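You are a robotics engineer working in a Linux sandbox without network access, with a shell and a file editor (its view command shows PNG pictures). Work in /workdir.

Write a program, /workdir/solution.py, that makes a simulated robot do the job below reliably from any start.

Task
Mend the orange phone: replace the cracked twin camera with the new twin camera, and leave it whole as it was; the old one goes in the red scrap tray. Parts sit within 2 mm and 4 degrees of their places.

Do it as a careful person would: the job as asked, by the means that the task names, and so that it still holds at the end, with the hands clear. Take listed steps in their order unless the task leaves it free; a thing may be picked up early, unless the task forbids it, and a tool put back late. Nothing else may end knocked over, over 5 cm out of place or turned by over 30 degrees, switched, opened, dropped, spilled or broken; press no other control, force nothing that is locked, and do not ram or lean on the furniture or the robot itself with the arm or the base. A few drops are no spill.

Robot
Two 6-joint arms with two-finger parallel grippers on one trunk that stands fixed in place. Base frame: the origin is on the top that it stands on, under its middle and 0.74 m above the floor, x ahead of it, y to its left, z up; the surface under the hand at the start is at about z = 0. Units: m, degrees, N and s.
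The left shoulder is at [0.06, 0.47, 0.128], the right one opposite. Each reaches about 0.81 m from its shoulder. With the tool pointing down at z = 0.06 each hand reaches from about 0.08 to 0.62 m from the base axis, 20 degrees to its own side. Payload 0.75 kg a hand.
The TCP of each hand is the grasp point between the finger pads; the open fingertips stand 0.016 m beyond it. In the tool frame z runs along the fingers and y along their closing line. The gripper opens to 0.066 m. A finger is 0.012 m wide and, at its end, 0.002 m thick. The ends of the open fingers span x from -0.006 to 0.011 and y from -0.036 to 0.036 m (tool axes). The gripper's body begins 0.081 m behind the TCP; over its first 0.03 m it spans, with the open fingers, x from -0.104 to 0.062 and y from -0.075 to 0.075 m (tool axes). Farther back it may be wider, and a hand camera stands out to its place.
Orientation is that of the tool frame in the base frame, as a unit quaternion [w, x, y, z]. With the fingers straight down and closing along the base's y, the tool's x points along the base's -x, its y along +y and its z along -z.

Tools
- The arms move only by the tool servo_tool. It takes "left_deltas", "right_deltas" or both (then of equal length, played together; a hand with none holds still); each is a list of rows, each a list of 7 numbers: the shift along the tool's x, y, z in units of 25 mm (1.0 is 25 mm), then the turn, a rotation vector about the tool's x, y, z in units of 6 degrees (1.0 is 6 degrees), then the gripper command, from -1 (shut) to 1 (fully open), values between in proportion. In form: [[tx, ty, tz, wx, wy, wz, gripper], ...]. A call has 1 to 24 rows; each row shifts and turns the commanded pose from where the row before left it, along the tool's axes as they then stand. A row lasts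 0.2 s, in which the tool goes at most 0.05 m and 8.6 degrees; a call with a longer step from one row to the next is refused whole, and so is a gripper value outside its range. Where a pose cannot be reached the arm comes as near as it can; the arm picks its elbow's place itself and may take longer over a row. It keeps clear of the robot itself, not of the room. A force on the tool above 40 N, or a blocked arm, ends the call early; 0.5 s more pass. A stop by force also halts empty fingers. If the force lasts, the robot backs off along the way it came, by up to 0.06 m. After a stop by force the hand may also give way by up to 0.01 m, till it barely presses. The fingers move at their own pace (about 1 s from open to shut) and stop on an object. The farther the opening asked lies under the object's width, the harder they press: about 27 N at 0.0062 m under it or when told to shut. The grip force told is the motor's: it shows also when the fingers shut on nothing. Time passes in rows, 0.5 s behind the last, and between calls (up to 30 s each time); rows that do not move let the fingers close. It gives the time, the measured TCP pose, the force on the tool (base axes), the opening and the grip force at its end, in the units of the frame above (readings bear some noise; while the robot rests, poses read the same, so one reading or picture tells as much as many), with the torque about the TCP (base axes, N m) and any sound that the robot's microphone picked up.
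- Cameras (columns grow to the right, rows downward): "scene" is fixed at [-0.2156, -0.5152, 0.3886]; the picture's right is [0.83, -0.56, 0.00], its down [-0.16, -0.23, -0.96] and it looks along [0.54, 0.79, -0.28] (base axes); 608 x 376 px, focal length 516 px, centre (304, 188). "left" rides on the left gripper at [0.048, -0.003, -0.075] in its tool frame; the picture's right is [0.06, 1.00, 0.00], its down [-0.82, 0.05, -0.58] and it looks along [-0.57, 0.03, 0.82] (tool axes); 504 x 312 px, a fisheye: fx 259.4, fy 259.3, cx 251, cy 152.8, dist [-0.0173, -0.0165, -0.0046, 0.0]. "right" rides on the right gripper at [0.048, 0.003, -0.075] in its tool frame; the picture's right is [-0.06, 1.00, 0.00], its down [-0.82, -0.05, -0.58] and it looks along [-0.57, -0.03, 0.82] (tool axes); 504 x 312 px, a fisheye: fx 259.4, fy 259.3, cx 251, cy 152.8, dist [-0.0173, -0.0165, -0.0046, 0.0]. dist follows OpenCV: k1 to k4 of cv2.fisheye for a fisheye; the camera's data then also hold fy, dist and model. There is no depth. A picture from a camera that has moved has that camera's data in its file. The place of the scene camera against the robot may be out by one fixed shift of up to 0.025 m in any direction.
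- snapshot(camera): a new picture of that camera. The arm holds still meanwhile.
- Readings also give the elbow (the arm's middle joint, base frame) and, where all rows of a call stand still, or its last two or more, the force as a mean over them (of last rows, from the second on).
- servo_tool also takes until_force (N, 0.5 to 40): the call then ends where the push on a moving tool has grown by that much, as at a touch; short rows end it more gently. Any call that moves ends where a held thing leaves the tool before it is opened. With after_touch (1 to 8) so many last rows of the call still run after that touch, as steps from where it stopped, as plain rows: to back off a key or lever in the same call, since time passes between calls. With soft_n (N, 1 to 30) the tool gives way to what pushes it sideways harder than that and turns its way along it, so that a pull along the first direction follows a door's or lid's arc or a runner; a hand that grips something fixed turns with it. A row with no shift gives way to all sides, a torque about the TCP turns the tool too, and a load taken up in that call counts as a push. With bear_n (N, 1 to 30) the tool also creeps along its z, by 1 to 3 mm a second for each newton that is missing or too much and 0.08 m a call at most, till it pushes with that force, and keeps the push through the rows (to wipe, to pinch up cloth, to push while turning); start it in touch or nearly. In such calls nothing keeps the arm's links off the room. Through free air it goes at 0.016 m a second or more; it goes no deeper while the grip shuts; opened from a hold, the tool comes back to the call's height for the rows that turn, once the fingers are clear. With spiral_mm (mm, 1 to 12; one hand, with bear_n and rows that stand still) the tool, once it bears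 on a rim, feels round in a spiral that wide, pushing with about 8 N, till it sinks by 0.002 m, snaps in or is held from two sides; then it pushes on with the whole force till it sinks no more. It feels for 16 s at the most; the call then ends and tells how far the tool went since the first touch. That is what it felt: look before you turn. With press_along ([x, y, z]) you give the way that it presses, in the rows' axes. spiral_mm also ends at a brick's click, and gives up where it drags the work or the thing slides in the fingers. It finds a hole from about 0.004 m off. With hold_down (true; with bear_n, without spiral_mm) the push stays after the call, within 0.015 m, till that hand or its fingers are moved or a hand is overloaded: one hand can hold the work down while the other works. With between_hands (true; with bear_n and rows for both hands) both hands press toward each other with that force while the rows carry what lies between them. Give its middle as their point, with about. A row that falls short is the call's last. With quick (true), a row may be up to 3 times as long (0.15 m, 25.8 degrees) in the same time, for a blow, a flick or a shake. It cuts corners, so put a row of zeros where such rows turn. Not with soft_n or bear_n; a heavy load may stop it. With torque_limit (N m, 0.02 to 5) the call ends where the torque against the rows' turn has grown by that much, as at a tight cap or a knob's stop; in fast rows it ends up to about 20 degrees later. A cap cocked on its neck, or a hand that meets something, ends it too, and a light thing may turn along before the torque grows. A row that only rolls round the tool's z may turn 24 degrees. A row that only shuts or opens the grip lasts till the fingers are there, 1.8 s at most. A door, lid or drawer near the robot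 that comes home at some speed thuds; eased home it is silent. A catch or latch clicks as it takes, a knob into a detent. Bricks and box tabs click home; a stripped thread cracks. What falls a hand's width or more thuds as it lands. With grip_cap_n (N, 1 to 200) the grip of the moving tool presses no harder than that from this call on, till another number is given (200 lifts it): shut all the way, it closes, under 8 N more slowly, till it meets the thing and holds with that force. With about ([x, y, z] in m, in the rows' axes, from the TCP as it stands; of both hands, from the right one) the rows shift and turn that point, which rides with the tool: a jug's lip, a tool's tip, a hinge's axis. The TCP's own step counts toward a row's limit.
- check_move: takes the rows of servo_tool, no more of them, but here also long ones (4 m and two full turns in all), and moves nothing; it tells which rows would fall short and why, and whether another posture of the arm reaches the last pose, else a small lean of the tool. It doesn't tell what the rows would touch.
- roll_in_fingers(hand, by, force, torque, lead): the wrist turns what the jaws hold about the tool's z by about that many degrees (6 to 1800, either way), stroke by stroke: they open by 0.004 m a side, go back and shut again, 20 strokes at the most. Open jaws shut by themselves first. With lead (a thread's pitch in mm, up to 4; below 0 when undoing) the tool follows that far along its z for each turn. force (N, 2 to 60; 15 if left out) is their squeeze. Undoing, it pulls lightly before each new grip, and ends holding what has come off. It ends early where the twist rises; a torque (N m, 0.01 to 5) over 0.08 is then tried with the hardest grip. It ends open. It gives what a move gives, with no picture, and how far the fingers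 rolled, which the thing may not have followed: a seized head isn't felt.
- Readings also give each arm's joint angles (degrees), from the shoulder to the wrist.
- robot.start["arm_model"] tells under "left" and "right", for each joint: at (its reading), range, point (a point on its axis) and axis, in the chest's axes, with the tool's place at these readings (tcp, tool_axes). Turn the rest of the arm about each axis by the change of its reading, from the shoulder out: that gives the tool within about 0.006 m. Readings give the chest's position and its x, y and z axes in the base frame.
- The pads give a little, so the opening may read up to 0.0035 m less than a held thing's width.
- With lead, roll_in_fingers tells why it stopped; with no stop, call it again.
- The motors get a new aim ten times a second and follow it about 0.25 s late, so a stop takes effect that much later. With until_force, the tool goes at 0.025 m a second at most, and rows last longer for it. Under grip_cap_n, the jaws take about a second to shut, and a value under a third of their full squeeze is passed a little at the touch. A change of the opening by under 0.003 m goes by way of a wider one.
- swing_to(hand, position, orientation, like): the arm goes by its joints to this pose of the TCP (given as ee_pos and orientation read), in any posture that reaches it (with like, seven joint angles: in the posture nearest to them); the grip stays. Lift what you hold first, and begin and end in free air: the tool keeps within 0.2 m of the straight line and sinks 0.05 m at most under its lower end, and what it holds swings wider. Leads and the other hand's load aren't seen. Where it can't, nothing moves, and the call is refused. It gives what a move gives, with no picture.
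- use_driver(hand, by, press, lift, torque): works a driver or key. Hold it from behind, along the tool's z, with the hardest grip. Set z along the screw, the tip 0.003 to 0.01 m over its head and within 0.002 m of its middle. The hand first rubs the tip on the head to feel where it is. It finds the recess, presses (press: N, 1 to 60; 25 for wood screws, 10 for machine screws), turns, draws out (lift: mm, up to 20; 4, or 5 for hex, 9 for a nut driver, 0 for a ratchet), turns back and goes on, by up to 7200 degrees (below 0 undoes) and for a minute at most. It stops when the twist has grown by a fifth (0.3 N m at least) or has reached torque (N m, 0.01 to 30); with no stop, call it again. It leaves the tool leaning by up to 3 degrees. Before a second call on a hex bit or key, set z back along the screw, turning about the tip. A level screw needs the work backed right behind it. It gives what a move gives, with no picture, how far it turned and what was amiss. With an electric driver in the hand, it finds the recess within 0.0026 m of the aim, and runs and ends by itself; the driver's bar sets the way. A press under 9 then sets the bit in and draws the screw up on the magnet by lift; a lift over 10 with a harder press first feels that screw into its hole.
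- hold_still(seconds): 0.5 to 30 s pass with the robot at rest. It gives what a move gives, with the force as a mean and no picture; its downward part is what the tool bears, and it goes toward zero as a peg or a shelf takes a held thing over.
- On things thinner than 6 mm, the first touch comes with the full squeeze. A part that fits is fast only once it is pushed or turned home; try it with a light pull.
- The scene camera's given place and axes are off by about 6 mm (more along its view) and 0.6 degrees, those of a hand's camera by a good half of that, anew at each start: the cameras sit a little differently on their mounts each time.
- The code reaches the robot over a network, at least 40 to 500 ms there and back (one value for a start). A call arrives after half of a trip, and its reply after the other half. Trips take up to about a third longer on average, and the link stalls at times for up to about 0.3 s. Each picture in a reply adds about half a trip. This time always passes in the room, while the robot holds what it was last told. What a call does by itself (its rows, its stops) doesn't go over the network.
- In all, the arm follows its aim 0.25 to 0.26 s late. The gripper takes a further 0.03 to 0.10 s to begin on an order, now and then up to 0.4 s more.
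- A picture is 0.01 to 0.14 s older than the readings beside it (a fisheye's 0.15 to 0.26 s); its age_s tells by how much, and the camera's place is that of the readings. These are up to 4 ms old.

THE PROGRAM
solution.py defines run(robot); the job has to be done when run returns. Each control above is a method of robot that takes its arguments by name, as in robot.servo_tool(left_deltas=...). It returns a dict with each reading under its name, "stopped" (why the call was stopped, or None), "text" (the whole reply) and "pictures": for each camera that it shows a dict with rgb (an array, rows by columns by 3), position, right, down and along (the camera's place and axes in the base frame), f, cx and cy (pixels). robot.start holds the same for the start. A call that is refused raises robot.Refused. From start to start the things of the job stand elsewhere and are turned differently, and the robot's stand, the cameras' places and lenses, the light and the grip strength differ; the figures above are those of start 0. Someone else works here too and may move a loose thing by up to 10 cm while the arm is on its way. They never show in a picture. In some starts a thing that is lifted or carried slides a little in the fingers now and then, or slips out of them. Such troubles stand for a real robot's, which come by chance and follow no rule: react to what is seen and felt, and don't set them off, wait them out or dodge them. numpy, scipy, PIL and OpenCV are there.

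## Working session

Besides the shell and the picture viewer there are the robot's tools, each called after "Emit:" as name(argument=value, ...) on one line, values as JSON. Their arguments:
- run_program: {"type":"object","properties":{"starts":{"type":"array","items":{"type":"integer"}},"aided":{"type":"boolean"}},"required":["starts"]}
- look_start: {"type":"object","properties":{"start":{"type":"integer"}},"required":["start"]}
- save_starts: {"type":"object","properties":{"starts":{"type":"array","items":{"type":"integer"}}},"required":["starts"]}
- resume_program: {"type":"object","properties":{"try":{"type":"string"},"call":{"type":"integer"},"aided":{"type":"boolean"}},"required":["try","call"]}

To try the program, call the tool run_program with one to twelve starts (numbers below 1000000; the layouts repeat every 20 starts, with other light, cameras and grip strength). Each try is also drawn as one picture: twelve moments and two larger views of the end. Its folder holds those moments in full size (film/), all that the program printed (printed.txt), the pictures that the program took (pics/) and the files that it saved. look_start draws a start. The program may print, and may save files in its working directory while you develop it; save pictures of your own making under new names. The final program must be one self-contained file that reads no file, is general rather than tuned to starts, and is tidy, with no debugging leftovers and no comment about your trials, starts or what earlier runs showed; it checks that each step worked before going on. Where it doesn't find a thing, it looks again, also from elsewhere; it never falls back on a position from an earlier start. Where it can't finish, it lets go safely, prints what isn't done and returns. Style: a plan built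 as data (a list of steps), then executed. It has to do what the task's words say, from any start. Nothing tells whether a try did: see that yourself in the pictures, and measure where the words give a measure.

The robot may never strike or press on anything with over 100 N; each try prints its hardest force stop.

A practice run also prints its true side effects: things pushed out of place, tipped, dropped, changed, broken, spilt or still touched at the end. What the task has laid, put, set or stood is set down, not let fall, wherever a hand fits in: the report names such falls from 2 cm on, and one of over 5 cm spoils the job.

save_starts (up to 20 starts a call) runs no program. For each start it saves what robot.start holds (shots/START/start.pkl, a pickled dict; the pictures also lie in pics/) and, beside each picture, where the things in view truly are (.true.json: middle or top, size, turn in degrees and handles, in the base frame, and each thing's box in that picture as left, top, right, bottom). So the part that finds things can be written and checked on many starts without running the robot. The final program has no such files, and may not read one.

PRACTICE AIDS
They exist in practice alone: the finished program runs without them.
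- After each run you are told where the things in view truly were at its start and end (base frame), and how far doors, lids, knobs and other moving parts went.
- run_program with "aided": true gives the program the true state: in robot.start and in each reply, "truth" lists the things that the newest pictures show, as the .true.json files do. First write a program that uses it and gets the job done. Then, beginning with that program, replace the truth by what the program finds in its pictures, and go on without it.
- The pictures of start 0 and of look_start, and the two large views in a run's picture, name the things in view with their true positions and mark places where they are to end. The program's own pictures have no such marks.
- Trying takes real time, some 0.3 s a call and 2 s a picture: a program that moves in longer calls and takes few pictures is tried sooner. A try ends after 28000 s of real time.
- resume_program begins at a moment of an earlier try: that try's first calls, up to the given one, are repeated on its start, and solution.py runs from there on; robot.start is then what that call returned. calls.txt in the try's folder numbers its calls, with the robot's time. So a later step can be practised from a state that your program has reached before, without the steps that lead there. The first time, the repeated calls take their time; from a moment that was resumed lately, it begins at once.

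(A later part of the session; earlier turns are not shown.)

View /workdir/runs/033_start100/film.png

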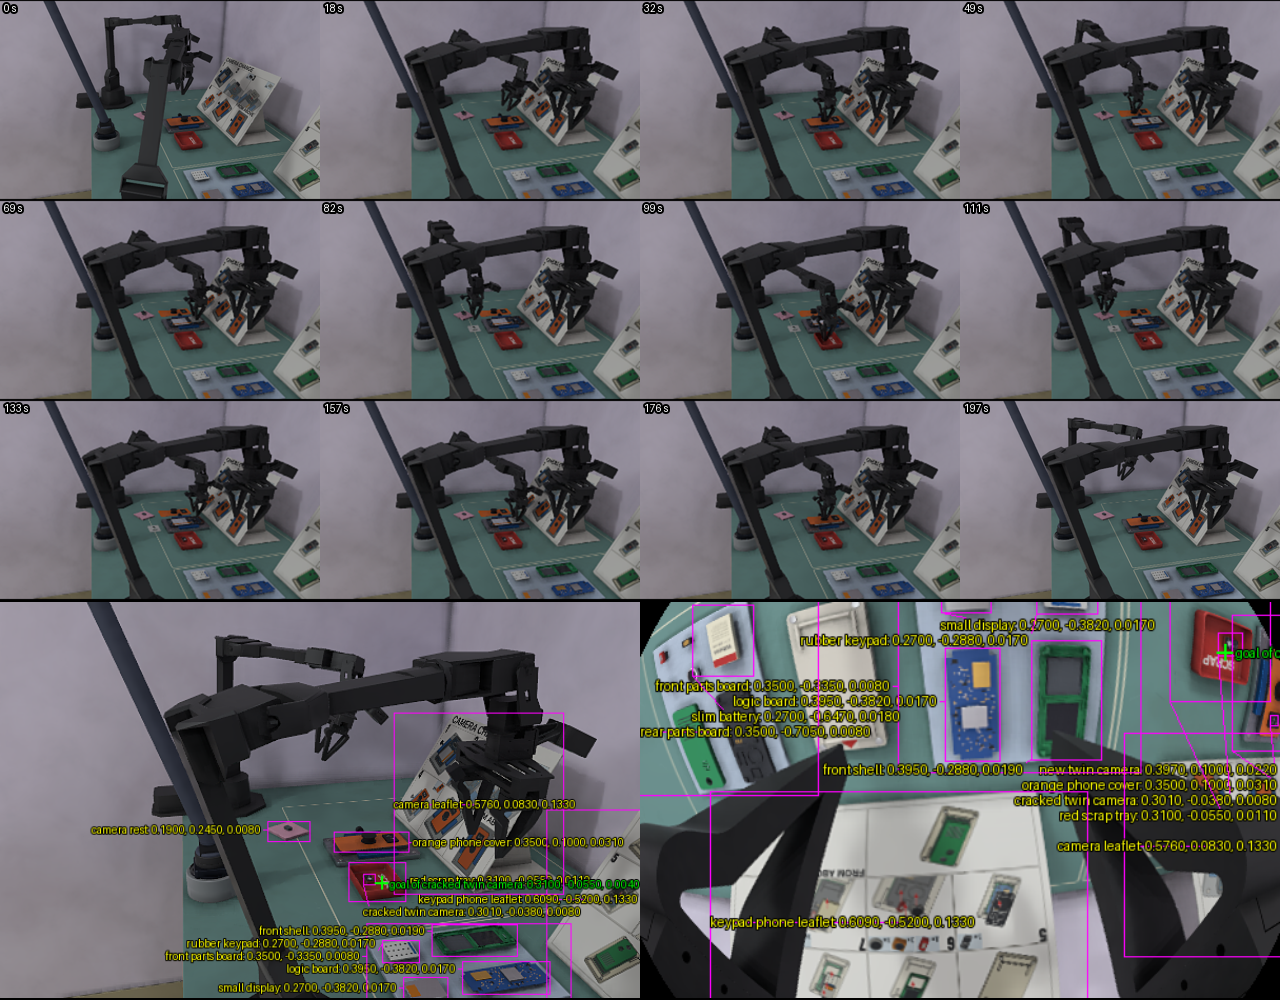

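Emit:
run_program(starts=[101,102,103,104,105,106,107,108,109,110,111,112], aided=false)

```text
start 101: the program ran to its end; ended at 262 s after 179 calls; force stops 0; side effects: none; picture: runs/034_start101/film.png
truly, at the start (base frame, m): new twin camera middle [0.18, 0.142, 0.019], turned -86.0 degrees; orange phone cover middle [0.35, 0.1, 0.031], turned -90.0 degrees; scrap top [0.31, -0.055, 0.004], turned -90.0 degrees; red scrap tray middle [0.31, -0.055, 0.011], turned -90.0 degrees; camera rest middle [0.18, 0.142, 0.008], turned -86.0 degrees; camera leaflet middle [0.554, 0.094, 0.133], turned -93.0 degrees; rubber keypad middle [0.27, -0.288, 0.017], turned -90.0 degrees; front shell middle [0.395, -0.288, 0.019], turned -90.0 degrees; front parts board middle [0.35, -0.335, 0.008], turned -90.0 degrees; small display middle [0.27, -0.382, 0.017], turned -90.0 degrees; logic board middle [0.395, -0.382, 0.017], turned -90.0 degrees
truly, at the end (base frame, m): new twin camera middle [0.397, 0.1, 0.022], turned -90.0 degrees; camera bracket middle [0.397, 0.1, 0.024], turned -90.0 degrees; orange phone cover middle [0.35, 0.1, 0.031], turned -90.0 degrees; cracked twin camera middle [0.303, -0.039, 0.008], turned -90.0 degrees; scrap top [0.31, -0.055, 0.004], turned -90.0 degrees; camera rest middle [0.18, 0.142, 0.008], turned -86.0 degrees; small display middle [0.27, -0.382, 0.017], turned -90.0 degrees; logic board middle [0.395, -0.382, 0.017], turned -90.0 degrees; front parts board middle [0.35, -0.335, 0.008], turned -90.0 degrees; rubber keypad middle [0.27, -0.288, 0.017], turned -90.0 degrees; front shell middle [0.395, -0.288, 0.019], turned -90.0 degrees; camera leaflet middle [0.554, 0.094, 0.133], turned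 -93.0 degrees; red scrap tray middle [0.31, -0.055, 0.011], turned -90.0 degrees; keypad phone leaflet middle [0.609, -0.52, 0.133], turned -90.0 degrees; slim battery middle [0.27, -0.647, 0.018], turned -90.0 degrees; rear parts board middle [0.35, -0.705, 0.008], turned -90.0 degrees
done: move the right hand out of the way
done: check the hand camera
done: find the things
done: take the cover off
done: take the bracket off
done: put the cracked camera in the scrap tray
done: put the new camera in
done: put the bracket back
done: put the cover back
done: clear the hand away

start 102: the program ran to its end; ended at 210 s after 156 calls; force stops 0; side effects: none; picture: runs/034_start102/film.png
truly, at the start (base frame, m): new twin camera middle [0.374, 0.226, 0.019], turned -118.0 degrees; orange phone cover middle [0.35, 0.1, 0.031], turned -90.0 degrees; cracked twin camera middle [0.397, 0.1, 0.022], turned -90.0 degrees; scrap top [0.31, -0.055, 0.004], turned -90.0 degrees; red scrap tray middle [0.31, -0.055, 0.011], turned -90.0 degrees; camera rest middle [0.374, 0.226, 0.008], turned -118.0 degrees; camera leaflet middle [0.596, 0.084, 0.133], turned -97.0 degrees; front shell middle [0.395, -0.288, 0.019], turned -90.0 degrees; rubber keypad middle [0.27, -0.288, 0.017], turned -90.0 degrees; front parts board middle [0.35, -0.335, 0.008], turned -90.0 degrees; logic board middle [0.395, -0.382, 0.017], turned -90.0 degrees; small display middle [0.27, -0.382, 0.017], turned -90.0 degrees
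truly, at the end (base frame, m): new twin camera middle [0.397, 0.1, 0.022], turned -90.0 degrees; camera bracket middle [0.397, 0.1, 0.024], turned -90.0 degrees; orange phone cover middle [0.35, 0.1, 0.031], turned -90.0 degrees; cracked twin camera middle [0.304, -0.039, 0.008], turned -90.0 degrees; scrap top [0.31, -0.055, 0.004], turned -90.0 degrees; camera rest middle [0.374, 0.226, 0.008], turned -118.0 degrees; small display middle [0.27, -0.382, 0.017], turned -90.0 degrees; logic board middle [0.395, -0.382, 0.017], turned -90.0 degrees; front parts board middle [0.35, -0.335, 0.008], turned -90.0 degrees; rubber keypad middle [0.27, -0.288, 0.017], turned -90.0 degrees; front shell middle [0.395, -0.288, 0.019], turned -90.0 degrees; red scrap tray middle [0.31, -0.055, 0.011], turned -90.0 degrees; keypad phone leaflet middle [0.609, -0.52, 0.133], turned -90.0 degrees; slim battery middle [0.27, -0.647, 0.018], turned -90.0 degrees; camera leaflet middle [0.596, 0.084, 0.133], turned -97.0 degrees; rear parts board middle [0.35, -0.705, 0.008], turned -90.0 degrees
done: move the right hand out of the way
done: check the hand camera
done: find the things
done: take the cover off
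done: take the bracket off
done: put the cracked camera in the scrap tray
done: put the new camera in
done: put the bracket back
done: put the cover back
done: clear the hand away

start 103: the program ran to its end; ended at 271 s after 175 calls; force stops 0; side effects: none; picture: runs/034_start103/film.png
truly, at the start (base frame, m): new twin camera middle [0.167, 0.175, 0.019], turned -54.0 degrees; camera bracket middle [0.397, 0.1, 0.024], turned -90.0 degrees; orange phone cover middle [0.35, 0.1, 0.031], turned -90.0 degrees; cracked twin camera middle [0.397, 0.1, 0.022], turned -90.0 degrees; scrap top [0.31, -0.055, 0.004], turned -90.0 degrees; red scrap tray middle [0.31, -0.055, 0.011], turned -90.0 degrees; camera leaflet middle [0.61, 0.093, 0.133], turned -92.0 degrees; front shell middle [0.395, -0.288, 0.019], turned -90.0 degrees; rubber keypad middle [0.27, -0.288, 0.017], turned -90.0 degrees; camera rest middle [0.167, 0.175, 0.008], turned -54.0 degrees; front parts board middle [0.35, -0.335, 0.008], turned -90.0 degrees; logic board middle [0.395, -0.382, 0.017], turned -90.0 degrees; small display middle [0.27, -0.382, 0.017], turned -90.0 degrees
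truly, at the end (base frame, m): new twin camera middle [0.397, 0.1, 0.022], turned -90.0 degrees; camera bracket middle [0.397, 0.1, 0.024], turned -90.0 degrees; orange phone cover middle [0.35, 0.1, 0.031], turned -90.0 degrees; cracked twin camera middle [0.302, -0.037, 0.008], turned -90.0 degrees; scrap top [0.31, -0.055, 0.004], turned -90.0 degrees; camera rest middle [0.167, 0.175, 0.008], turned -54.0 degrees; small display middle [0.27, -0.382, 0.017], turned -90.0 degrees; logic board middle [0.395, -0.382, 0.017], turned -90.0 degrees; front parts board middle [0.35, -0.335, 0.008], turned -90.0 degrees; rubber keypad middle [0.27, -0.288, 0.017], turned -90.0 degrees; front shell middle [0.395, -0.288, 0.019], turned -90.0 degrees; red scrap tray middle [0.31, -0.055, 0.011], turned -90.0 degrees; keypad phone leaflet middle [0.609, -0.52, 0.133], turned -90.0 degrees; slim battery middle [0.27, -0.647, 0.018], turned -90.0 degrees; camera leaflet middle [0.61, 0.093, 0.133], turned -92.0 degrees; rear parts board middle [0.35, -0.705, 0.008], turned -90.0 degrees
done: move the right hand out of the way
done: check the hand camera
done: find the things
done: take the cover off
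done: take the bracket off
done: put the cracked camera in the scrap tray
done: put the new camera in
done: put the bracket back
done: put the cover back
done: clear the hand away

start 104: the program ran to its end; ended at 247 s after 162 calls; force stops 0; side effects: none; picture: runs/034_start104/film.png
truly, at the start (base frame, m): new twin camera middle [0.398, 0.281, 0.019], turned -72.0 degrees; orange phone cover middle [0.35, 0.1, 0.031], turned -90.0 degrees; cracked twin camera middle [0.397, 0.1, 0.022], turned -90.0 degrees; scrap top [0.31, -0.055, 0.004], turned -90.0 degrees; red scrap tray middle [0.31, -0.055, 0.011], turned -90.0 degrees; camera rest middle [0.398, 0.281, 0.008], turned -72.0 degrees; rubber keypad middle [0.27, -0.288, 0.017], turned -90.0 degrees; camera leaflet middle [0.597, 0.087, 0.133], turned -84.0 degrees; front shell middle [0.395, -0.288, 0.019], turned -90.0 degrees; front parts board middle [0.35, -0.335, 0.008], turned -90.0 degrees; small display middle [0.27, -0.382, 0.017], turned -90.0 degrees; logic board middle [0.395, -0.382, 0.017], turned -90.0 degrees
truly, at the end (base frame, m): new twin camera middle [0.397, 0.1, 0.022], turned -90.0 degrees; camera bracket middle [0.397, 0.1, 0.024], turned -90.0 degrees; orange phone cover middle [0.35, 0.1, 0.031], turned -90.0 degrees; cracked twin camera middle [0.304, -0.04, 0.008], turned -90.0 degrees; scrap top [0.31, -0.057, 0.004], turned -90.0 degrees; small display middle [0.27, -0.382, 0.017], turned -90.0 degrees; logic board middle [0.395, -0.382, 0.017], turned -90.0 degrees; camera rest middle [0.398, 0.281, 0.008], turned -72.0 degrees; front parts board middle [0.35, -0.335, 0.008], turned -90.0 degrees; rubber keypad middle [0.27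, -0.288, 0.017], turned -90.0 degrees; front shell middle [0.395, -0.288, 0.019], turned -90.0 degrees; red scrap tray middle [0.31, -0.057, 0.011], turned -90.0 degrees; keypad phone leaflet middle [0.609, -0.52, 0.133], turned -90.0 degrees; slim battery middle [0.27, -0.647, 0.018], turned -90.0 degrees; camera leaflet middle [0.597, 0.087, 0.133], turned -84.0 degrees; rear parts board middle [0.35, -0.705, 0.008], turned -90.0 degrees
done: move the right hand out of the way
done: check the hand camera
done: find the things
done: take the cover off
done: take the bracket off
done: put the cracked camera in the scrap tray
done: put the new camera in
done: put the bracket back
done: put the cover back
done: clear the hand away

start 105: the program ran to its end; ended at 232 s after 186 calls; force stops 0; side effects: none; picture: runs/034_start105/film.png
truly, at the start (base frame, m): new twin camera middle [0.369, 0.282, 0.019], turned -71.0 degrees; orange phone cover middle [0.35, 0.1, 0.031], turned -90.0 degrees; cracked twin camera middle [0.397, 0.1, 0.022], turned -90.0 degrees; scrap top [0.31, -0.055, 0.004], turned -90.0 degrees; red scrap tray middle [0.31, -0.055, 0.011], turned -90.0 degrees; camera rest middle [0.369, 0.282, 0.008], turned -71.0 degrees; camera leaflet middle [0.572, 0.196, 0.133], turned -83.0 degrees; rubber keypad middle [0.27, -0.288, 0.017], turned -90.0 degrees; front shell middle [0.395, -0.288, 0.019], turned -90.0 degrees; front parts board middle [0.35, -0.335, 0.008], turned -90.0 degrees; small display middle [0.27, -0.382, 0.017], turned -90.0 degrees; logic board middle [0.395, -0.382, 0.017], turned -90.0 degrees
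truly, at the end (base frame, m): new twin camera middle [0.397, 0.1, 0.022], turned -90.0 degrees; camera bracket middle [0.397, 0.1, 0.024], turned -90.0 degrees; orange phone cover middle [0.35, 0.1, 0.031], turned -90.0 degrees; cracked twin camera middle [0.301, -0.04, 0.008], turned -90.0 degrees; scrap top [0.31, -0.055, 0.004], turned -90.0 degrees; camera rest middle [0.369, 0.282, 0.008], turned -71.0 degrees; small display middle [0.27, -0.382, 0.017], turned -90.0 degrees; logic board middle [0.395, -0.382, 0.017], turned -90.0 degrees; front parts board middle [0.35, -0.335, 0.008], turned -90.0 degrees; rubber keypad middle [0.27, -0.288, 0.017], turned -90.0 degrees; front shell middle [0.395, -0.288, 0.019], turned -90.0 degrees; camera leaflet middle [0.572, 0.196, 0.133], turned -83.0 degrees; red scrap tray middle [0.31, -0.055, 0.011], turned -90.0 degrees; keypad phone leaflet middle [0.609, -0.52, 0.133], turned -90.0 degrees; slim battery middle [0.27, -0.647, 0.018], turned -90.0 degrees; rear parts board middle [0.35, -0.705, 0.008], turned -90.0 degrees
done: move the right hand out of the way
done: check the hand camera
done: find the things
done: take the cover off
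done: take the bracket off
done: put the cracked camera in the scrap tray
done: put the new camera in
done: put the bracket back
done: put the cover back
done: clear the hand away

start 106: the program ran to its end; ended at 243 s after 158 calls; force stops 0; side effects: none; picture: runs/034_start106/film.png
truly, at the start (base frame, m): new twin camera middle [0.401, 0.312, 0.019], turned -77.0 degrees; orange phone cover middle [0.35, 0.2, 0.031], turned -90.0 degrees; cracked twin camera middle [0.397, 0.2, 0.022], turned -90.0 degrees; scrap top [0.31, 0.045, 0.004], turned -90.0 degrees; red scrap tray middle [0.31, 0.045, 0.011], turned -90.0 degrees; rubber keypad middle [0.27, -0.188, 0.017], turned -90.0 degrees; camera rest middle [0.401, 0.312, 0.008], turned -77.0 degrees; front shell middle [0.395, -0.188, 0.019], turned -90.0 degrees; front parts board middle [0.35, -0.235, 0.008], turned -90.0 degrees; small display middle [0.27, -0.282, 0.017], turned -90.0 degrees; camera leaflet middle [0.588, 0.191, 0.133], turned -90.0 degrees; logic board middle [0.395, -0.282, 0.017], turned -90.0 degrees
truly, at the end (base frame, m): new twin camera middle [0.397, 0.2, 0.022], turned -90.0 degrees; camera bracket middle [0.397, 0.2, 0.024], turned -90.0 degrees; orange phone cover middle [0.35, 0.2, 0.031], turned -90.0 degrees; cracked twin camera middle [0.311, 0.045, 0.008], turned -90.0 degrees; scrap top [0.31, 0.045, 0.004], turned -90.0 degrees; red scrap tray middle [0.31, 0.045, 0.011], turned -90.0 degrees; camera rest middle [0.401, 0.312, 0.008], turned -77.0 degrees; small display middle [0.27, -0.282, 0.017], turned -90.0 degrees; logic board middle [0.395, -0.282, 0.017], turned -90.0 degrees; slim battery middle [0.27, -0.547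, 0.018], turned -90.0 degrees; front parts board middle [0.35, -0.235, 0.008], turned -90.0 degrees; keypad phone leaflet middle [0.609, -0.42, 0.133], turned -90.0 degrees; rear parts board middle [0.35, -0.605, 0.008], turned -90.0 degrees; rubber keypad middle [0.27, -0.188, 0.017], turned -90.0 degrees; front shell middle [0.395, -0.188, 0.019], turned -90.0 degrees; camera leaflet middle [0.588, 0.191, 0.133], turned -90.0 degrees
done: move the right hand out of the way
done: check the hand camera
done: find the things
done: take the cover off
done: take the bracket off
done: put the cracked camera in the scrap tray
done: put the new camera in
done: put the bracket back
done: put the cover back
done: clear the hand away

start 107: the program ran to its end; ended at 224 s after 174 calls; force stops 0; side effects: none; picture: runs/034_start107/film.png
truly, at the start (base frame, m): new twin camera middle [0.192, 0.28, 0.019], turned -109.0 degrees; camera bracket middle [0.297, 0.1, 0.024], turned -90.0 degrees; orange phone cover middle [0.25, 0.1, 0.031], turned -90.0 degrees; cracked twin camera middle [0.297, 0.1, 0.022], turned -90.0 degrees; scrap top [0.21, -0.055, 0.004], turned -90.0 degrees; keypad phone leaflet middle [0.509, -0.52, 0.133], turned -90.0 degrees; logic board middle [0.295, -0.382, 0.017], turned -90.0 degrees; front shell middle [0.295, -0.288, 0.019], turned -90.0 degrees; front parts board middle [0.25, -0.335, 0.008], turned -90.0 degrees; camera leaflet middle [0.508, 0.179, 0.133], turned -92.0 degrees; camera rest middle [0.192, 0.28, 0.008], turned -109.0 degrees; rear parts board middle [0.25, -0.705, 0.008], turned -90.0 degrees; rubber keypad middle [0.17, -0.288, 0.017], turned -90.0 degrees
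truly, at the end (base frame, m): new twin camera middle [0.297, 0.1, 0.022], turned -90.0 degrees; camera bracket middle [0.297, 0.1, 0.024], turned -90.0 degrees; orange phone cover middle [0.25, 0.1, 0.031], turned -90.0 degrees; cracked twin camera middle [0.206, -0.044, 0.008], turned -90.0 degrees; scrap top [0.21, -0.055, 0.004], turned -90.0 degrees; camera rest middle [0.192, 0.28, 0.008], turned -109.0 degrees; logic board middle [0.295, -0.382, 0.017], turned -90.0 degrees; camera leaflet middle [0.508, 0.179, 0.133], turned -92.0 degrees; front shell middle [0.295, -0.288, 0.019], turned -90.0 degrees; front parts board middle [0.25, -0.335, 0.008], turned -90.0 degrees; keypad phone leaflet middle [0.509, -0.52, 0.133], turned -90.0 degrees; small display middle [0.17, -0.382, 0.017], turned -90.0 degrees; rubber keypad middle [0.17, -0.288, 0.017], turned -90.0 degrees; red scrap tray middle [0.21, -0.055, 0.011], turned -90.0 degrees; slim battery middle [0.17, -0.647, 0.018], turned -90.0 degrees; rear parts board middle [0.25, -0.705, 0.008], turned -90.0 degrees
done: move the right hand out of the way
done: check the hand camera
done: find the things
done: take the cover off
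done: take the bracket off
done: put the cracked camera in the scrap tray
done: put the new camera in
done: put the bracket back
done: put the cover back
done: clear the hand away

start 108: the program ran to its end; ended at 285 s after 218 calls; force stops 0; side effects: none; picture: runs/034_start108/film.png
truly, at the start (base frame, m): new twin camera middle [0.28, 0.216, 0.019], turned -115.0 degrees; orange phone cover middle [0.35, 0.1, 0.031], turned -90.0 degrees; cracked twin camera middle [0.397, 0.1, 0.022], turned -90.0 degrees; scrap top [0.31, -0.055, 0.004], turned -90.0 degrees; red scrap tray middle [0.31, -0.055, 0.011], turned -90.0 degrees; camera rest middle [0.28, 0.216, 0.008], turned -115.0 degrees; camera leaflet middle [0.596, 0.125, 0.133], turned -86.0 degrees; front shell middle [0.395, -0.288, 0.019], turned -90.0 degrees; rubber keypad middle [0.27, -0.288, 0.017], turned -90.0 degrees; front parts board middle [0.35, -0.335, 0.008], turned -90.0 degrees; logic board middle [0.395, -0.382, 0.017], turned -90.0 degrees; small display middle [0.27, -0.382, 0.017], turned -90.0 degrees
truly, at the end (base frame, m): new twin camera middle [0.397, 0.1, 0.022], turned -90.0 degrees; camera bracket middle [0.397, 0.1, 0.024], turned -90.0 degrees; orange phone cover middle [0.35, 0.1, 0.031], turned -90.0 degrees; cracked twin camera middle [0.303, -0.04, 0.008], turned -90.0 degrees; scrap top [0.31, -0.055, 0.004], turned -90.0 degrees; camera rest middle [0.28, 0.216, 0.008], turned -115.0 degrees; small display middle [0.27, -0.382, 0.017], turned -90.0 degrees; logic board middle [0.395, -0.382, 0.017], turned -90.0 degrees; front parts board middle [0.35, -0.335, 0.008], turned -90.0 degrees; rubber keypad middle [0.27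, -0.288, 0.017], turned -90.0 degrees; front shell middle [0.395, -0.288, 0.019], turned -90.0 degrees; red scrap tray middle [0.31, -0.055, 0.011], turned -90.0 degrees; keypad phone leaflet middle [0.609, -0.52, 0.133], turned -90.0 degrees; slim battery middle [0.27, -0.647, 0.018], turned -90.0 degrees; camera leaflet middle [0.596, 0.125, 0.133], turned -86.0 degrees; rear parts board middle [0.35, -0.705, 0.008], turned -90.0 degrees
done: move the right hand out of the way
done: check the hand camera
done: find the things
done: take the cover off
done: take the bracket off
done: put the cracked camera in the scrap tray
done: put the new camera in
put the bracket back: the bracket does not go in
done: put the bracket back
done: put the cover back
done: clear the hand away

start 109: the program ran to its end; ended at 209 s after 162 calls; force stops 0; side effects: none; picture: runs/034_start109/film.png
truly, at the start (base frame, m): new twin camera middle [0.175, 0.178, 0.019], turned -81.0 degrees; orange phone cover middle [0.35, 0.1, 0.031], turned -90.0 degrees; cracked twin camera middle [0.397, 0.1, 0.022], turned -90.0 degrees; scrap top [0.31, -0.055, 0.004], turned -90.0 degrees; camera leaflet middle [0.574, 0.197, 0.133], turned -89.0 degrees; red scrap tray middle [0.31, -0.055, 0.011], turned -90.0 degrees; camera rest middle [0.175, 0.178, 0.008], turned -81.0 degrees; rubber keypad middle [0.27, -0.288, 0.017], turned -90.0 degrees; front shell middle [0.395, -0.288, 0.019], turned -90.0 degrees; front parts board middle [0.35, -0.335, 0.008], turned -90.0 degrees; small display middle [0.27, -0.382, 0.017], turned -90.0 degrees; logic board middle [0.395, -0.382, 0.017], turned -90.0 degrees
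truly, at the end (base frame, m): new twin camera middle [0.397, 0.1, 0.022], turned -90.0 degrees; camera bracket middle [0.397, 0.1, 0.024], turned -90.0 degrees; orange phone cover middle [0.35, 0.1, 0.031], turned -90.0 degrees; cracked twin camera middle [0.303, -0.037, 0.008], turned -90.0 degrees; scrap top [0.31, -0.055, 0.004], turned -90.0 degrees; camera rest middle [0.175, 0.178, 0.008], turned -81.0 degrees; small display middle [0.27, -0.382, 0.017], turned -90.0 degrees; logic board middle [0.395, -0.382, 0.017], turned -90.0 degrees; front parts board middle [0.35, -0.335, 0.008], turned -90.0 degrees; rubber keypad middle [0.27, -0.288, 0.017], turned -90.0 degrees; front shell middle [0.395, -0.288, 0.019], turned -90.0 degrees; camera leaflet middle [0.574, 0.197, 0.133], turned -89.0 degrees; red scrap tray middle [0.31, -0.055, 0.011], turned -90.0 degrees; keypad phone leaflet middle [0.609, -0.52, 0.133], turned -90.0 degrees; slim battery middle [0.27, -0.647, 0.018], turned -90.0 degrees; rear parts board middle [0.35, -0.705, 0.008], turned -90.0 degrees
done: move the right hand out of the way
done: check the hand camera
done: find the things
done: take the cover off
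done: take the bracket off
done: put the cracked camera in the scrap tray
done: put the new camera in
done: put the bracket back
done: put the cover back
done: clear the hand away

start 110: the program ran to its end; ended at 206 s after 158 calls; force stops 0; side effects: none; picture: runs/034_start110/film.png
truly, at the start (base frame, m): new twin camera middle [0.097, 0.201, 0.019], turned -121.0 degrees; orange phone cover middle [0.25, 0.15, 0.031], turned -90.0 degrees; cracked twin camera middle [0.297, 0.15, 0.022], turned -90.0 degrees; scrap top [0.21, -0.005, 0.004], turned -90.0 degrees; keypad phone leaflet middle [0.509, -0.47, 0.133], turned -90.0 degrees; logic board middle [0.295, -0.332, 0.017], turned -90.0 degrees; front parts board middle [0.25, -0.285, 0.008], turned -90.0 degrees; rear parts board middle [0.25, -0.655, 0.008], turned -90.0 degrees; front shell middle [0.295, -0.238, 0.019], turned -90.0 degrees; slim battery middle [0.17, -0.597, 0.018], turned -90.0 degrees; small display middle [0.17, -0.332, 0.017], turned -90.0 degrees; camera leaflet middle [0.482, 0.162, 0.133], turned -78.0 degrees; camera rest middle [0.097, 0.201, 0.008], turned -121.0 degrees
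truly, at the end (base frame, m): new twin camera middle [0.297, 0.15, 0.022], turned -90.0 degrees; camera bracket middle [0.297, 0.15, 0.024], turned -90.0 degrees; orange phone cover middle [0.25, 0.15, 0.031], turned -90.0 degrees; cracked twin camera middle [0.21, -0.005, 0.008], turned -91.0 degrees; scrap top [0.21, -0.005, 0.004], turned -90.0 degrees; camera leaflet middle [0.482, 0.162, 0.133], turned -78.0 degrees; keypad phone leaflet middle [0.509, -0.47, 0.133], turned -90.0 degrees; logic board middle [0.295, -0.332, 0.017], turned -90.0 degrees; camera rest middle [0.097, 0.201, 0.008], turned -121.0 degrees; front parts board middle [0.25, -0.285, 0.008], turned -90.0 degrees; red scrap tray middle [0.21, -0.005, 0.011], turned -90.0 degrees; front shell middle [0.295, -0.238, 0.019], turned -90.0 degrees; small display middle [0.17, -0.332, 0.017], turned -90.0 degrees; rubber keypad middle [0.17, -0.238, 0.017], turned -90.0 degrees; slim battery middle [0.17, -0.597, 0.018], turned -90.0 degrees; rear parts board middle [0.25, -0.655, 0.008], turned -90.0 degrees
done: move the right hand out of the way
done: check the hand camera
done: find the things
done: take the cover off
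done: take the bracket off
done: put the cracked camera in the scrap tray
done: put the new camera in
done: put the bracket back
done: put the cover back
done: clear the hand away

start 111: the program ran to its end; ended at 262 s after 191 calls; force stops 0; side effects: none; picture: runs/034_start111/film.png
truly, at the start (base frame, m): new twin camera middle [0.17, 0.119, 0.019], turned -64.0 degrees; orange phone cover middle [0.35, 0.1, 0.031], turned -90.0 degrees; cracked twin camera middle [0.397, 0.1, 0.022], turned -90.0 degrees; scrap top [0.31, -0.055, 0.004], turned -90.0 degrees; red scrap tray middle [0.31, -0.055, 0.011], turned -90.0 degrees; front shell middle [0.395, -0.288, 0.019], turned -90.0 degrees; rubber keypad middle [0.27, -0.288, 0.017], turned -90.0 degrees; camera rest middle [0.17, 0.119, 0.008], turned -64.0 degrees; front parts board middle [0.35, -0.335, 0.008], turned -90.0 degrees; camera leaflet middle [0.594, 0.208, 0.133], turned -82.0 degrees; logic board middle [0.395, -0.382, 0.017], turned -90.0 degrees; small display middle [0.27, -0.382, 0.017], turned -90.0 degrees
truly, at the end (base frame, m): new twin camera middle [0.397, 0.1, 0.022], turned -90.0 degrees; camera bracket middle [0.397, 0.1, 0.024], turned -90.0 degrees; orange phone cover middle [0.35, 0.1, 0.031], turned -90.0 degrees; cracked twin camera middle [0.301, -0.038, 0.008], turned -90.0 degrees; scrap top [0.31, -0.055, 0.004], turned -90.0 degrees; camera rest middle [0.17, 0.119, 0.008], turned -64.0 degrees; small display middle [0.27, -0.382, 0.017], turned -90.0 degrees; logic board middle [0.395, -0.382, 0.017], turned -90.0 degrees; front parts board middle [0.35, -0.335, 0.008], turned -90.0 degrees; rubber keypad middle [0.27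, -0.288, 0.017], turned -90.0 degrees; front shell middle [0.395, -0.288, 0.019], turned -90.0 degrees; red scrap tray middle [0.31, -0.055, 0.011], turned -90.0 degrees; keypad phone leaflet middle [0.609, -0.52, 0.133], turned -90.0 degrees; camera leaflet middle [0.594, 0.208, 0.133], turned -82.0 degrees; slim battery middle [0.27, -0.647, 0.018], turned -90.0 degrees; rear parts board middle [0.35, -0.705, 0.008], turned -90.0 degrees
done: move the right hand out of the way
done: check the hand camera
done: find the things
done: take the cover off
done: take the bracket off
done: put the cracked camera in the scrap tray
done: put the new camera in
done: put the bracket back
done: put the cover back
done: clear the hand away

start 112: the program ran to its end; ended at 238 s after 175 calls; force stops 0; side effects: none; picture: runs/034_start112/film.png
truly, at the start (base frame, m): new twin camera middle [0.288, 0.256, 0.019], turned -92.0 degrees; orange phone cover middle [0.3, 0.1, 0.031], turned -90.0 degrees; cracked twin camera middle [0.347, 0.1, 0.022], turned -90.0 degrees; scrap top [0.26, -0.055, 0.004], turned -90.0 degrees; red scrap tray middle [0.26, -0.055, 0.011], turned -90.0 degrees; camera leaflet middle [0.496, 0.037, 0.133], turned -88.0 degrees; camera rest middle [0.288, 0.256, 0.008], turned -92.0 degrees; front shell middle [0.345, -0.288, 0.019], turned -90.0 degrees; rubber keypad middle [0.22, -0.288, 0.017], turned -90.0 degrees; front parts board middle [0.3, -0.335, 0.008], turned -90.0 degrees; logic board middle [0.345, -0.382, 0.017], turned -90.0 degrees; small display middle [0.22, -0.382, 0.017], turned -90.0 degrees
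truly, at the end (base frame, m): new twin camera middle [0.347, 0.1, 0.022], turned -90.0 degrees; camera bracket middle [0.347, 0.1, 0.024], turned -90.0 degrees; orange phone cover middle [0.3, 0.1, 0.031], turned -90.0 degrees; cracked twin camera middle [0.255, -0.042, 0.008], turned -90.0 degrees; scrap top [0.26, -0.058, 0.004], turned -90.0 degrees; camera rest middle [0.288, 0.256, 0.008], turned -92.0 degrees; logic board middle [0.345, -0.382, 0.017], turned -90.0 degrees; front parts board middle [0.3, -0.335, 0.008], turned -90.0 degrees; small display middle [0.22, -0.382, 0.017], turned -90.0 degrees; front shell middle [0.345, -0.288, 0.019], turned -90.0 degrees; rubber keypad middle [0.22, -0.288, 0.017], turned -90.0 degrees; keypad phone leaflet middle [0.559, -0.52, 0.133], turned -90.0 degrees; camera leaflet middle [0.496, 0.037, 0.133], turned -88.0 degrees; red scrap tray middle [0.26, -0.058, 0.011], turned -90.0 degrees; slim battery middle [0.22, -0.647, 0.018], turned -90.0 degrees; rear parts board middle [0.3, -0.705, 0.008], turned -90.0 degrees
done: move the right hand out of the way
done: check the hand camera
done: find the things
done: take the cover off
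done: take the bracket off
done: put the cracked camera in the scrap tray
done: put the new camera in
done: put the bracket back
done: put the cover back
done: clear the hand away
```

```bash
cd /workdir; cmp solution.py old/final_v1.py && echo same; ls runs/034_start108; ls runs/034_start108/pics | grep png | tr '\n' ' '; echo; head -c 1200 runs/034_start108/calls.txt; echo; cat dev/v.py; for d in runs/033_* runs/034_*; do echo $d $(grep -vc '^done' $d/printed.txt); done
```

```text
same
calls.txt
film
film.png
pics
printed.txt
solution.py
000_left.png 000_right.png 000_scene.png 002_left.png 005_left.png 007_left.png 010_left.png 012_left.png 015_left.png 018_left.png 020_left.png 027_left.png 033_left.png 037_left.png 047_left.png 050_left.png 052_left.png 054_left.png 057_left.png 060_left.png 070_left.png 073_left.png 075_left.png 084_left.png 088_left.png 092_left.png 099_left.png 101_left.png 104_left.png 108_left.png 112_left.png 115_left.png 117_left.png 122_left.png 124_left.png 128_left.png 131_left.png 133_left.png 136_left.png 139_left.png 143_left.png 145_left.png 150_left.png 153_left.png 155_left.png 157_left.png 160_left.png 164_left.png 165_left.png 167_left.png 169_left.png 171_left.png 175_left.png 177_left.png 179_left.png 181_left.png 184_left.png 197_left.png 199_left.png 202_left.png 205_left.png 208_left.png 211_left.png 215_left.png 217_left.png 220_left.png 224_left.png 226_left.png 231_left.png 234_left.png 238_left.png 240_left.png 245_left.png 247_left.png 251_left.png 
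1 3.8 s servo_tool
2 4.0 s snapshot
3 6.0 s servo_tool
4 6.2 s snapshot
5 9.2 s servo_tool
6 9.3 s snapshot
7 12.6 s servo_tool
8 12.7 s snapshot
9 16.6 s servo_tool
10 16.7 s snapshot
11 19.2 s servo_tool
12 19.3 s snapshot
13 27.1 s servo_tool
14 27.3 s snapshot
15 30.1 s servo_tool
16 30.3 s snapshot
17 31.9 s servo_tool
18 32.9 s servo_tool
19 34.0 s servo_tool
20 35.1 s servo_tool
21 36.2 s servo_tool
22 36.3 s snapshot
23 38.6 s servo_tool
24 39.6 s servo_tool
25 40.6 s servo_tool
26 41.7 s servo_tool
27 41.8 s snapshot
28 43.0 s servo_tool
29 45.1 s servo_tool
30 45.2 s snapshot
31 46.8 s servo_tool
32 50.0 s servo_tool
33 51.9 s servo_tool
34 54.5 s servo_tool
35 55.5 s servo_tool
36 57.8 s servo_tool
37 59.6 s servo_tool
38 59.8 s snapshot
39 63.0 s servo_tool
40 63.1 s snapshot
41 65.6 s servo_tool
42 65.7 s snapshot
43 67.8 s servo_tool
44 67.9 s snapshot
45 69.7 s servo_tool
46 69.8 s snapshot
47 71.1 s servo_tool
48 73.3 s servo_tool
49 73.5 s snapshot
50 75.0 s servo_tool
51 77.8 s servo_tool
52 79.9 s servo_tool
53 82.6 s servo_tool
54 83.6 s servo_tool
55 85.3 s servo_tool
56 87.3 s servo_tool
57 87.5 s snapshot
58 89.8 s servo_tool
59 90.0 s snapshot
60 92.0 s serv
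# python3 dev/v.py cols scale [x0,y0,x1,y1] RUN:idx ...   pictures with the logged fits
from h import *
cols,sc=int(sys.argv[1]),float(sys.argv[2]); crop=None; ims=[]; C={}
for a in sys.argv[3:]:
    if ':' not in a: crop=list(map(int,a.split(','))); continue
    run,idx=a.split(':'); run=run.replace('/','_start'); L=C.setdefault(run,None) or load(run); C[run]=L
    for i in map(int,idx.split(',')):
        P=pic(L['pics'][i]); items=[]
        for f in {f['name']:f for f in L['fits'] if f['pic']==i}.values():
            items.append((SUNK_CAMERA if f['sunk'] else SHAPES[f['name']],f['place'],[(SHAPES[p],inv(f['places']['phone'])@f['places'][p]) for p in PARTS if p in f['places'] and f['name']=='phone']))
        ims.append(draw(P,items,sc,crop,text='%s:%d'%(run.split('start')[-1],i)))
sheet(ims,cols)
runs/033_start100 0
runs/034_start101 0
runs/034_start102 0
runs/034_start103 0
runs/034_start104 0
runs/034_start105 0
runs/034_start106 0
runs/034_start107 0
runs/034_start108 1
runs/034_start109 0
runs/034_start110 0
runs/034_start111 0
runs/034_start112 0
```

View /workdir/runs/034_start108/film.png

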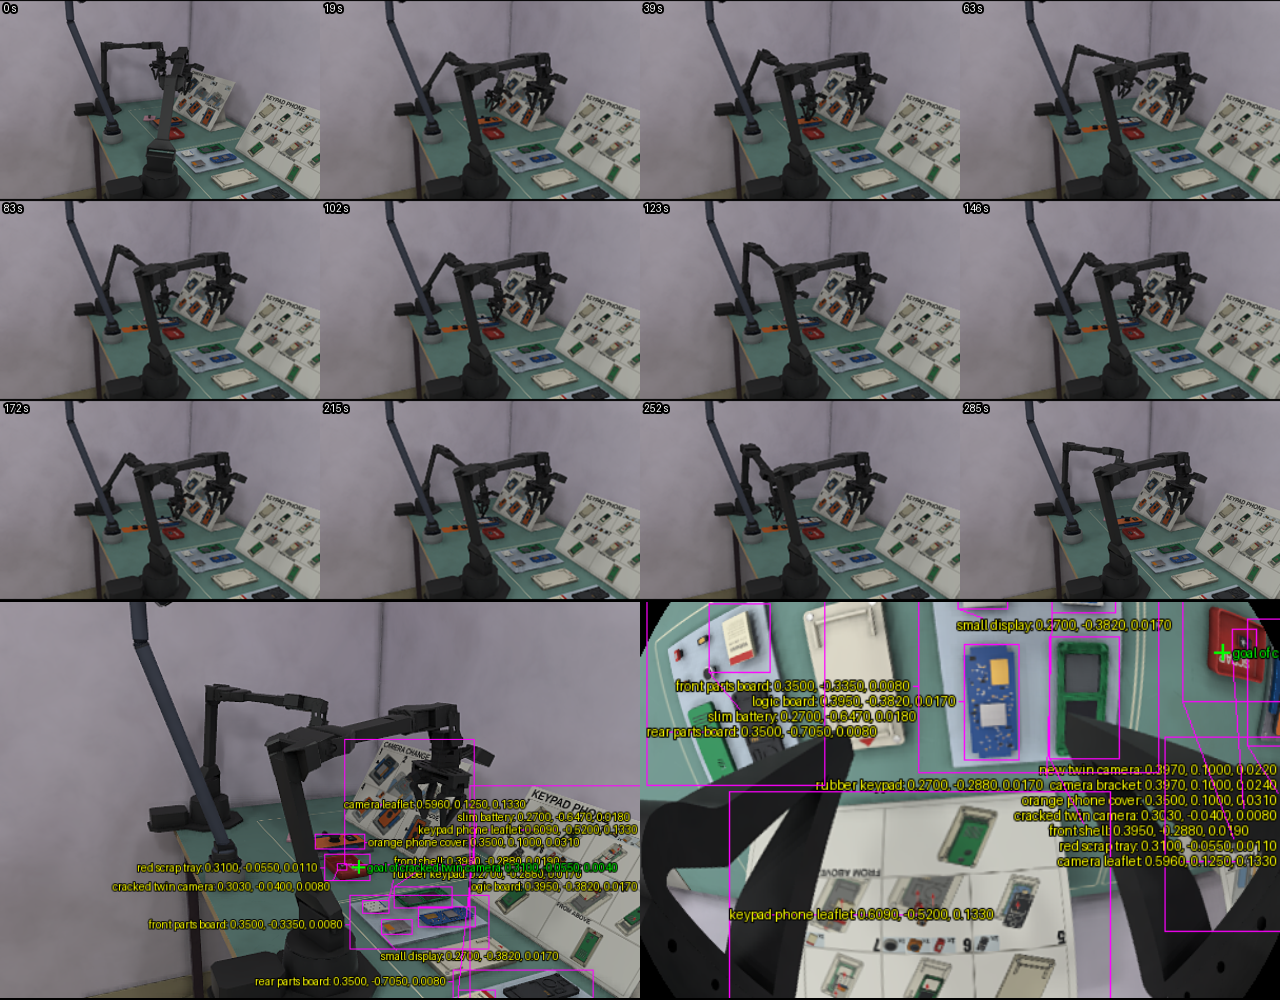

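```bash
cd /workdir; cat > dev/own.py <<'E'
import sys,glob,cv2,numpy as np
def sheet(ims,cols,out):
    while len(ims)%cols: ims.append(np.zeros_like(ims[0]))
    cv2.imwrite(out,np.vstack([np.hstack(ims[i:i+cols]) for i in range(0,len(ims),cols)]))
def tile(p,t,crop,s):
    im=cv2.imread(p)[crop[1]:crop[3],crop[0]:crop[2]]; im=cv2.resize(im,None,fx=s,fy=s,interpolation=cv2.INTER_CUBIC)
    cv2.putText(im,t,(3,15),0,0.5,(0,255,255),1); return im
ids=[145,150,153,155,157,160,164,165,167,169,171,175,177,179,181,184,197,199,202,205,208,211,215,217]
sheet([tile('runs/034_start108/pics/%03d_left.png'%i,str(i),(150,60,350,240),1.3) for i in ids],6,'dev/a.png')
ims=[]
for d in sorted(glob.glob('runs/033_*')+glob.glob('runs/034_*'))[1:]:
    ims.append(tile(sorted(glob.glob(d+'/pics/*_left.png'))[-1],d[-3:],(60,0,444,312),1))
sheet(ims,4,'dev/b.png')
E
python3 dev/own.py
```

```text
(no output)
```

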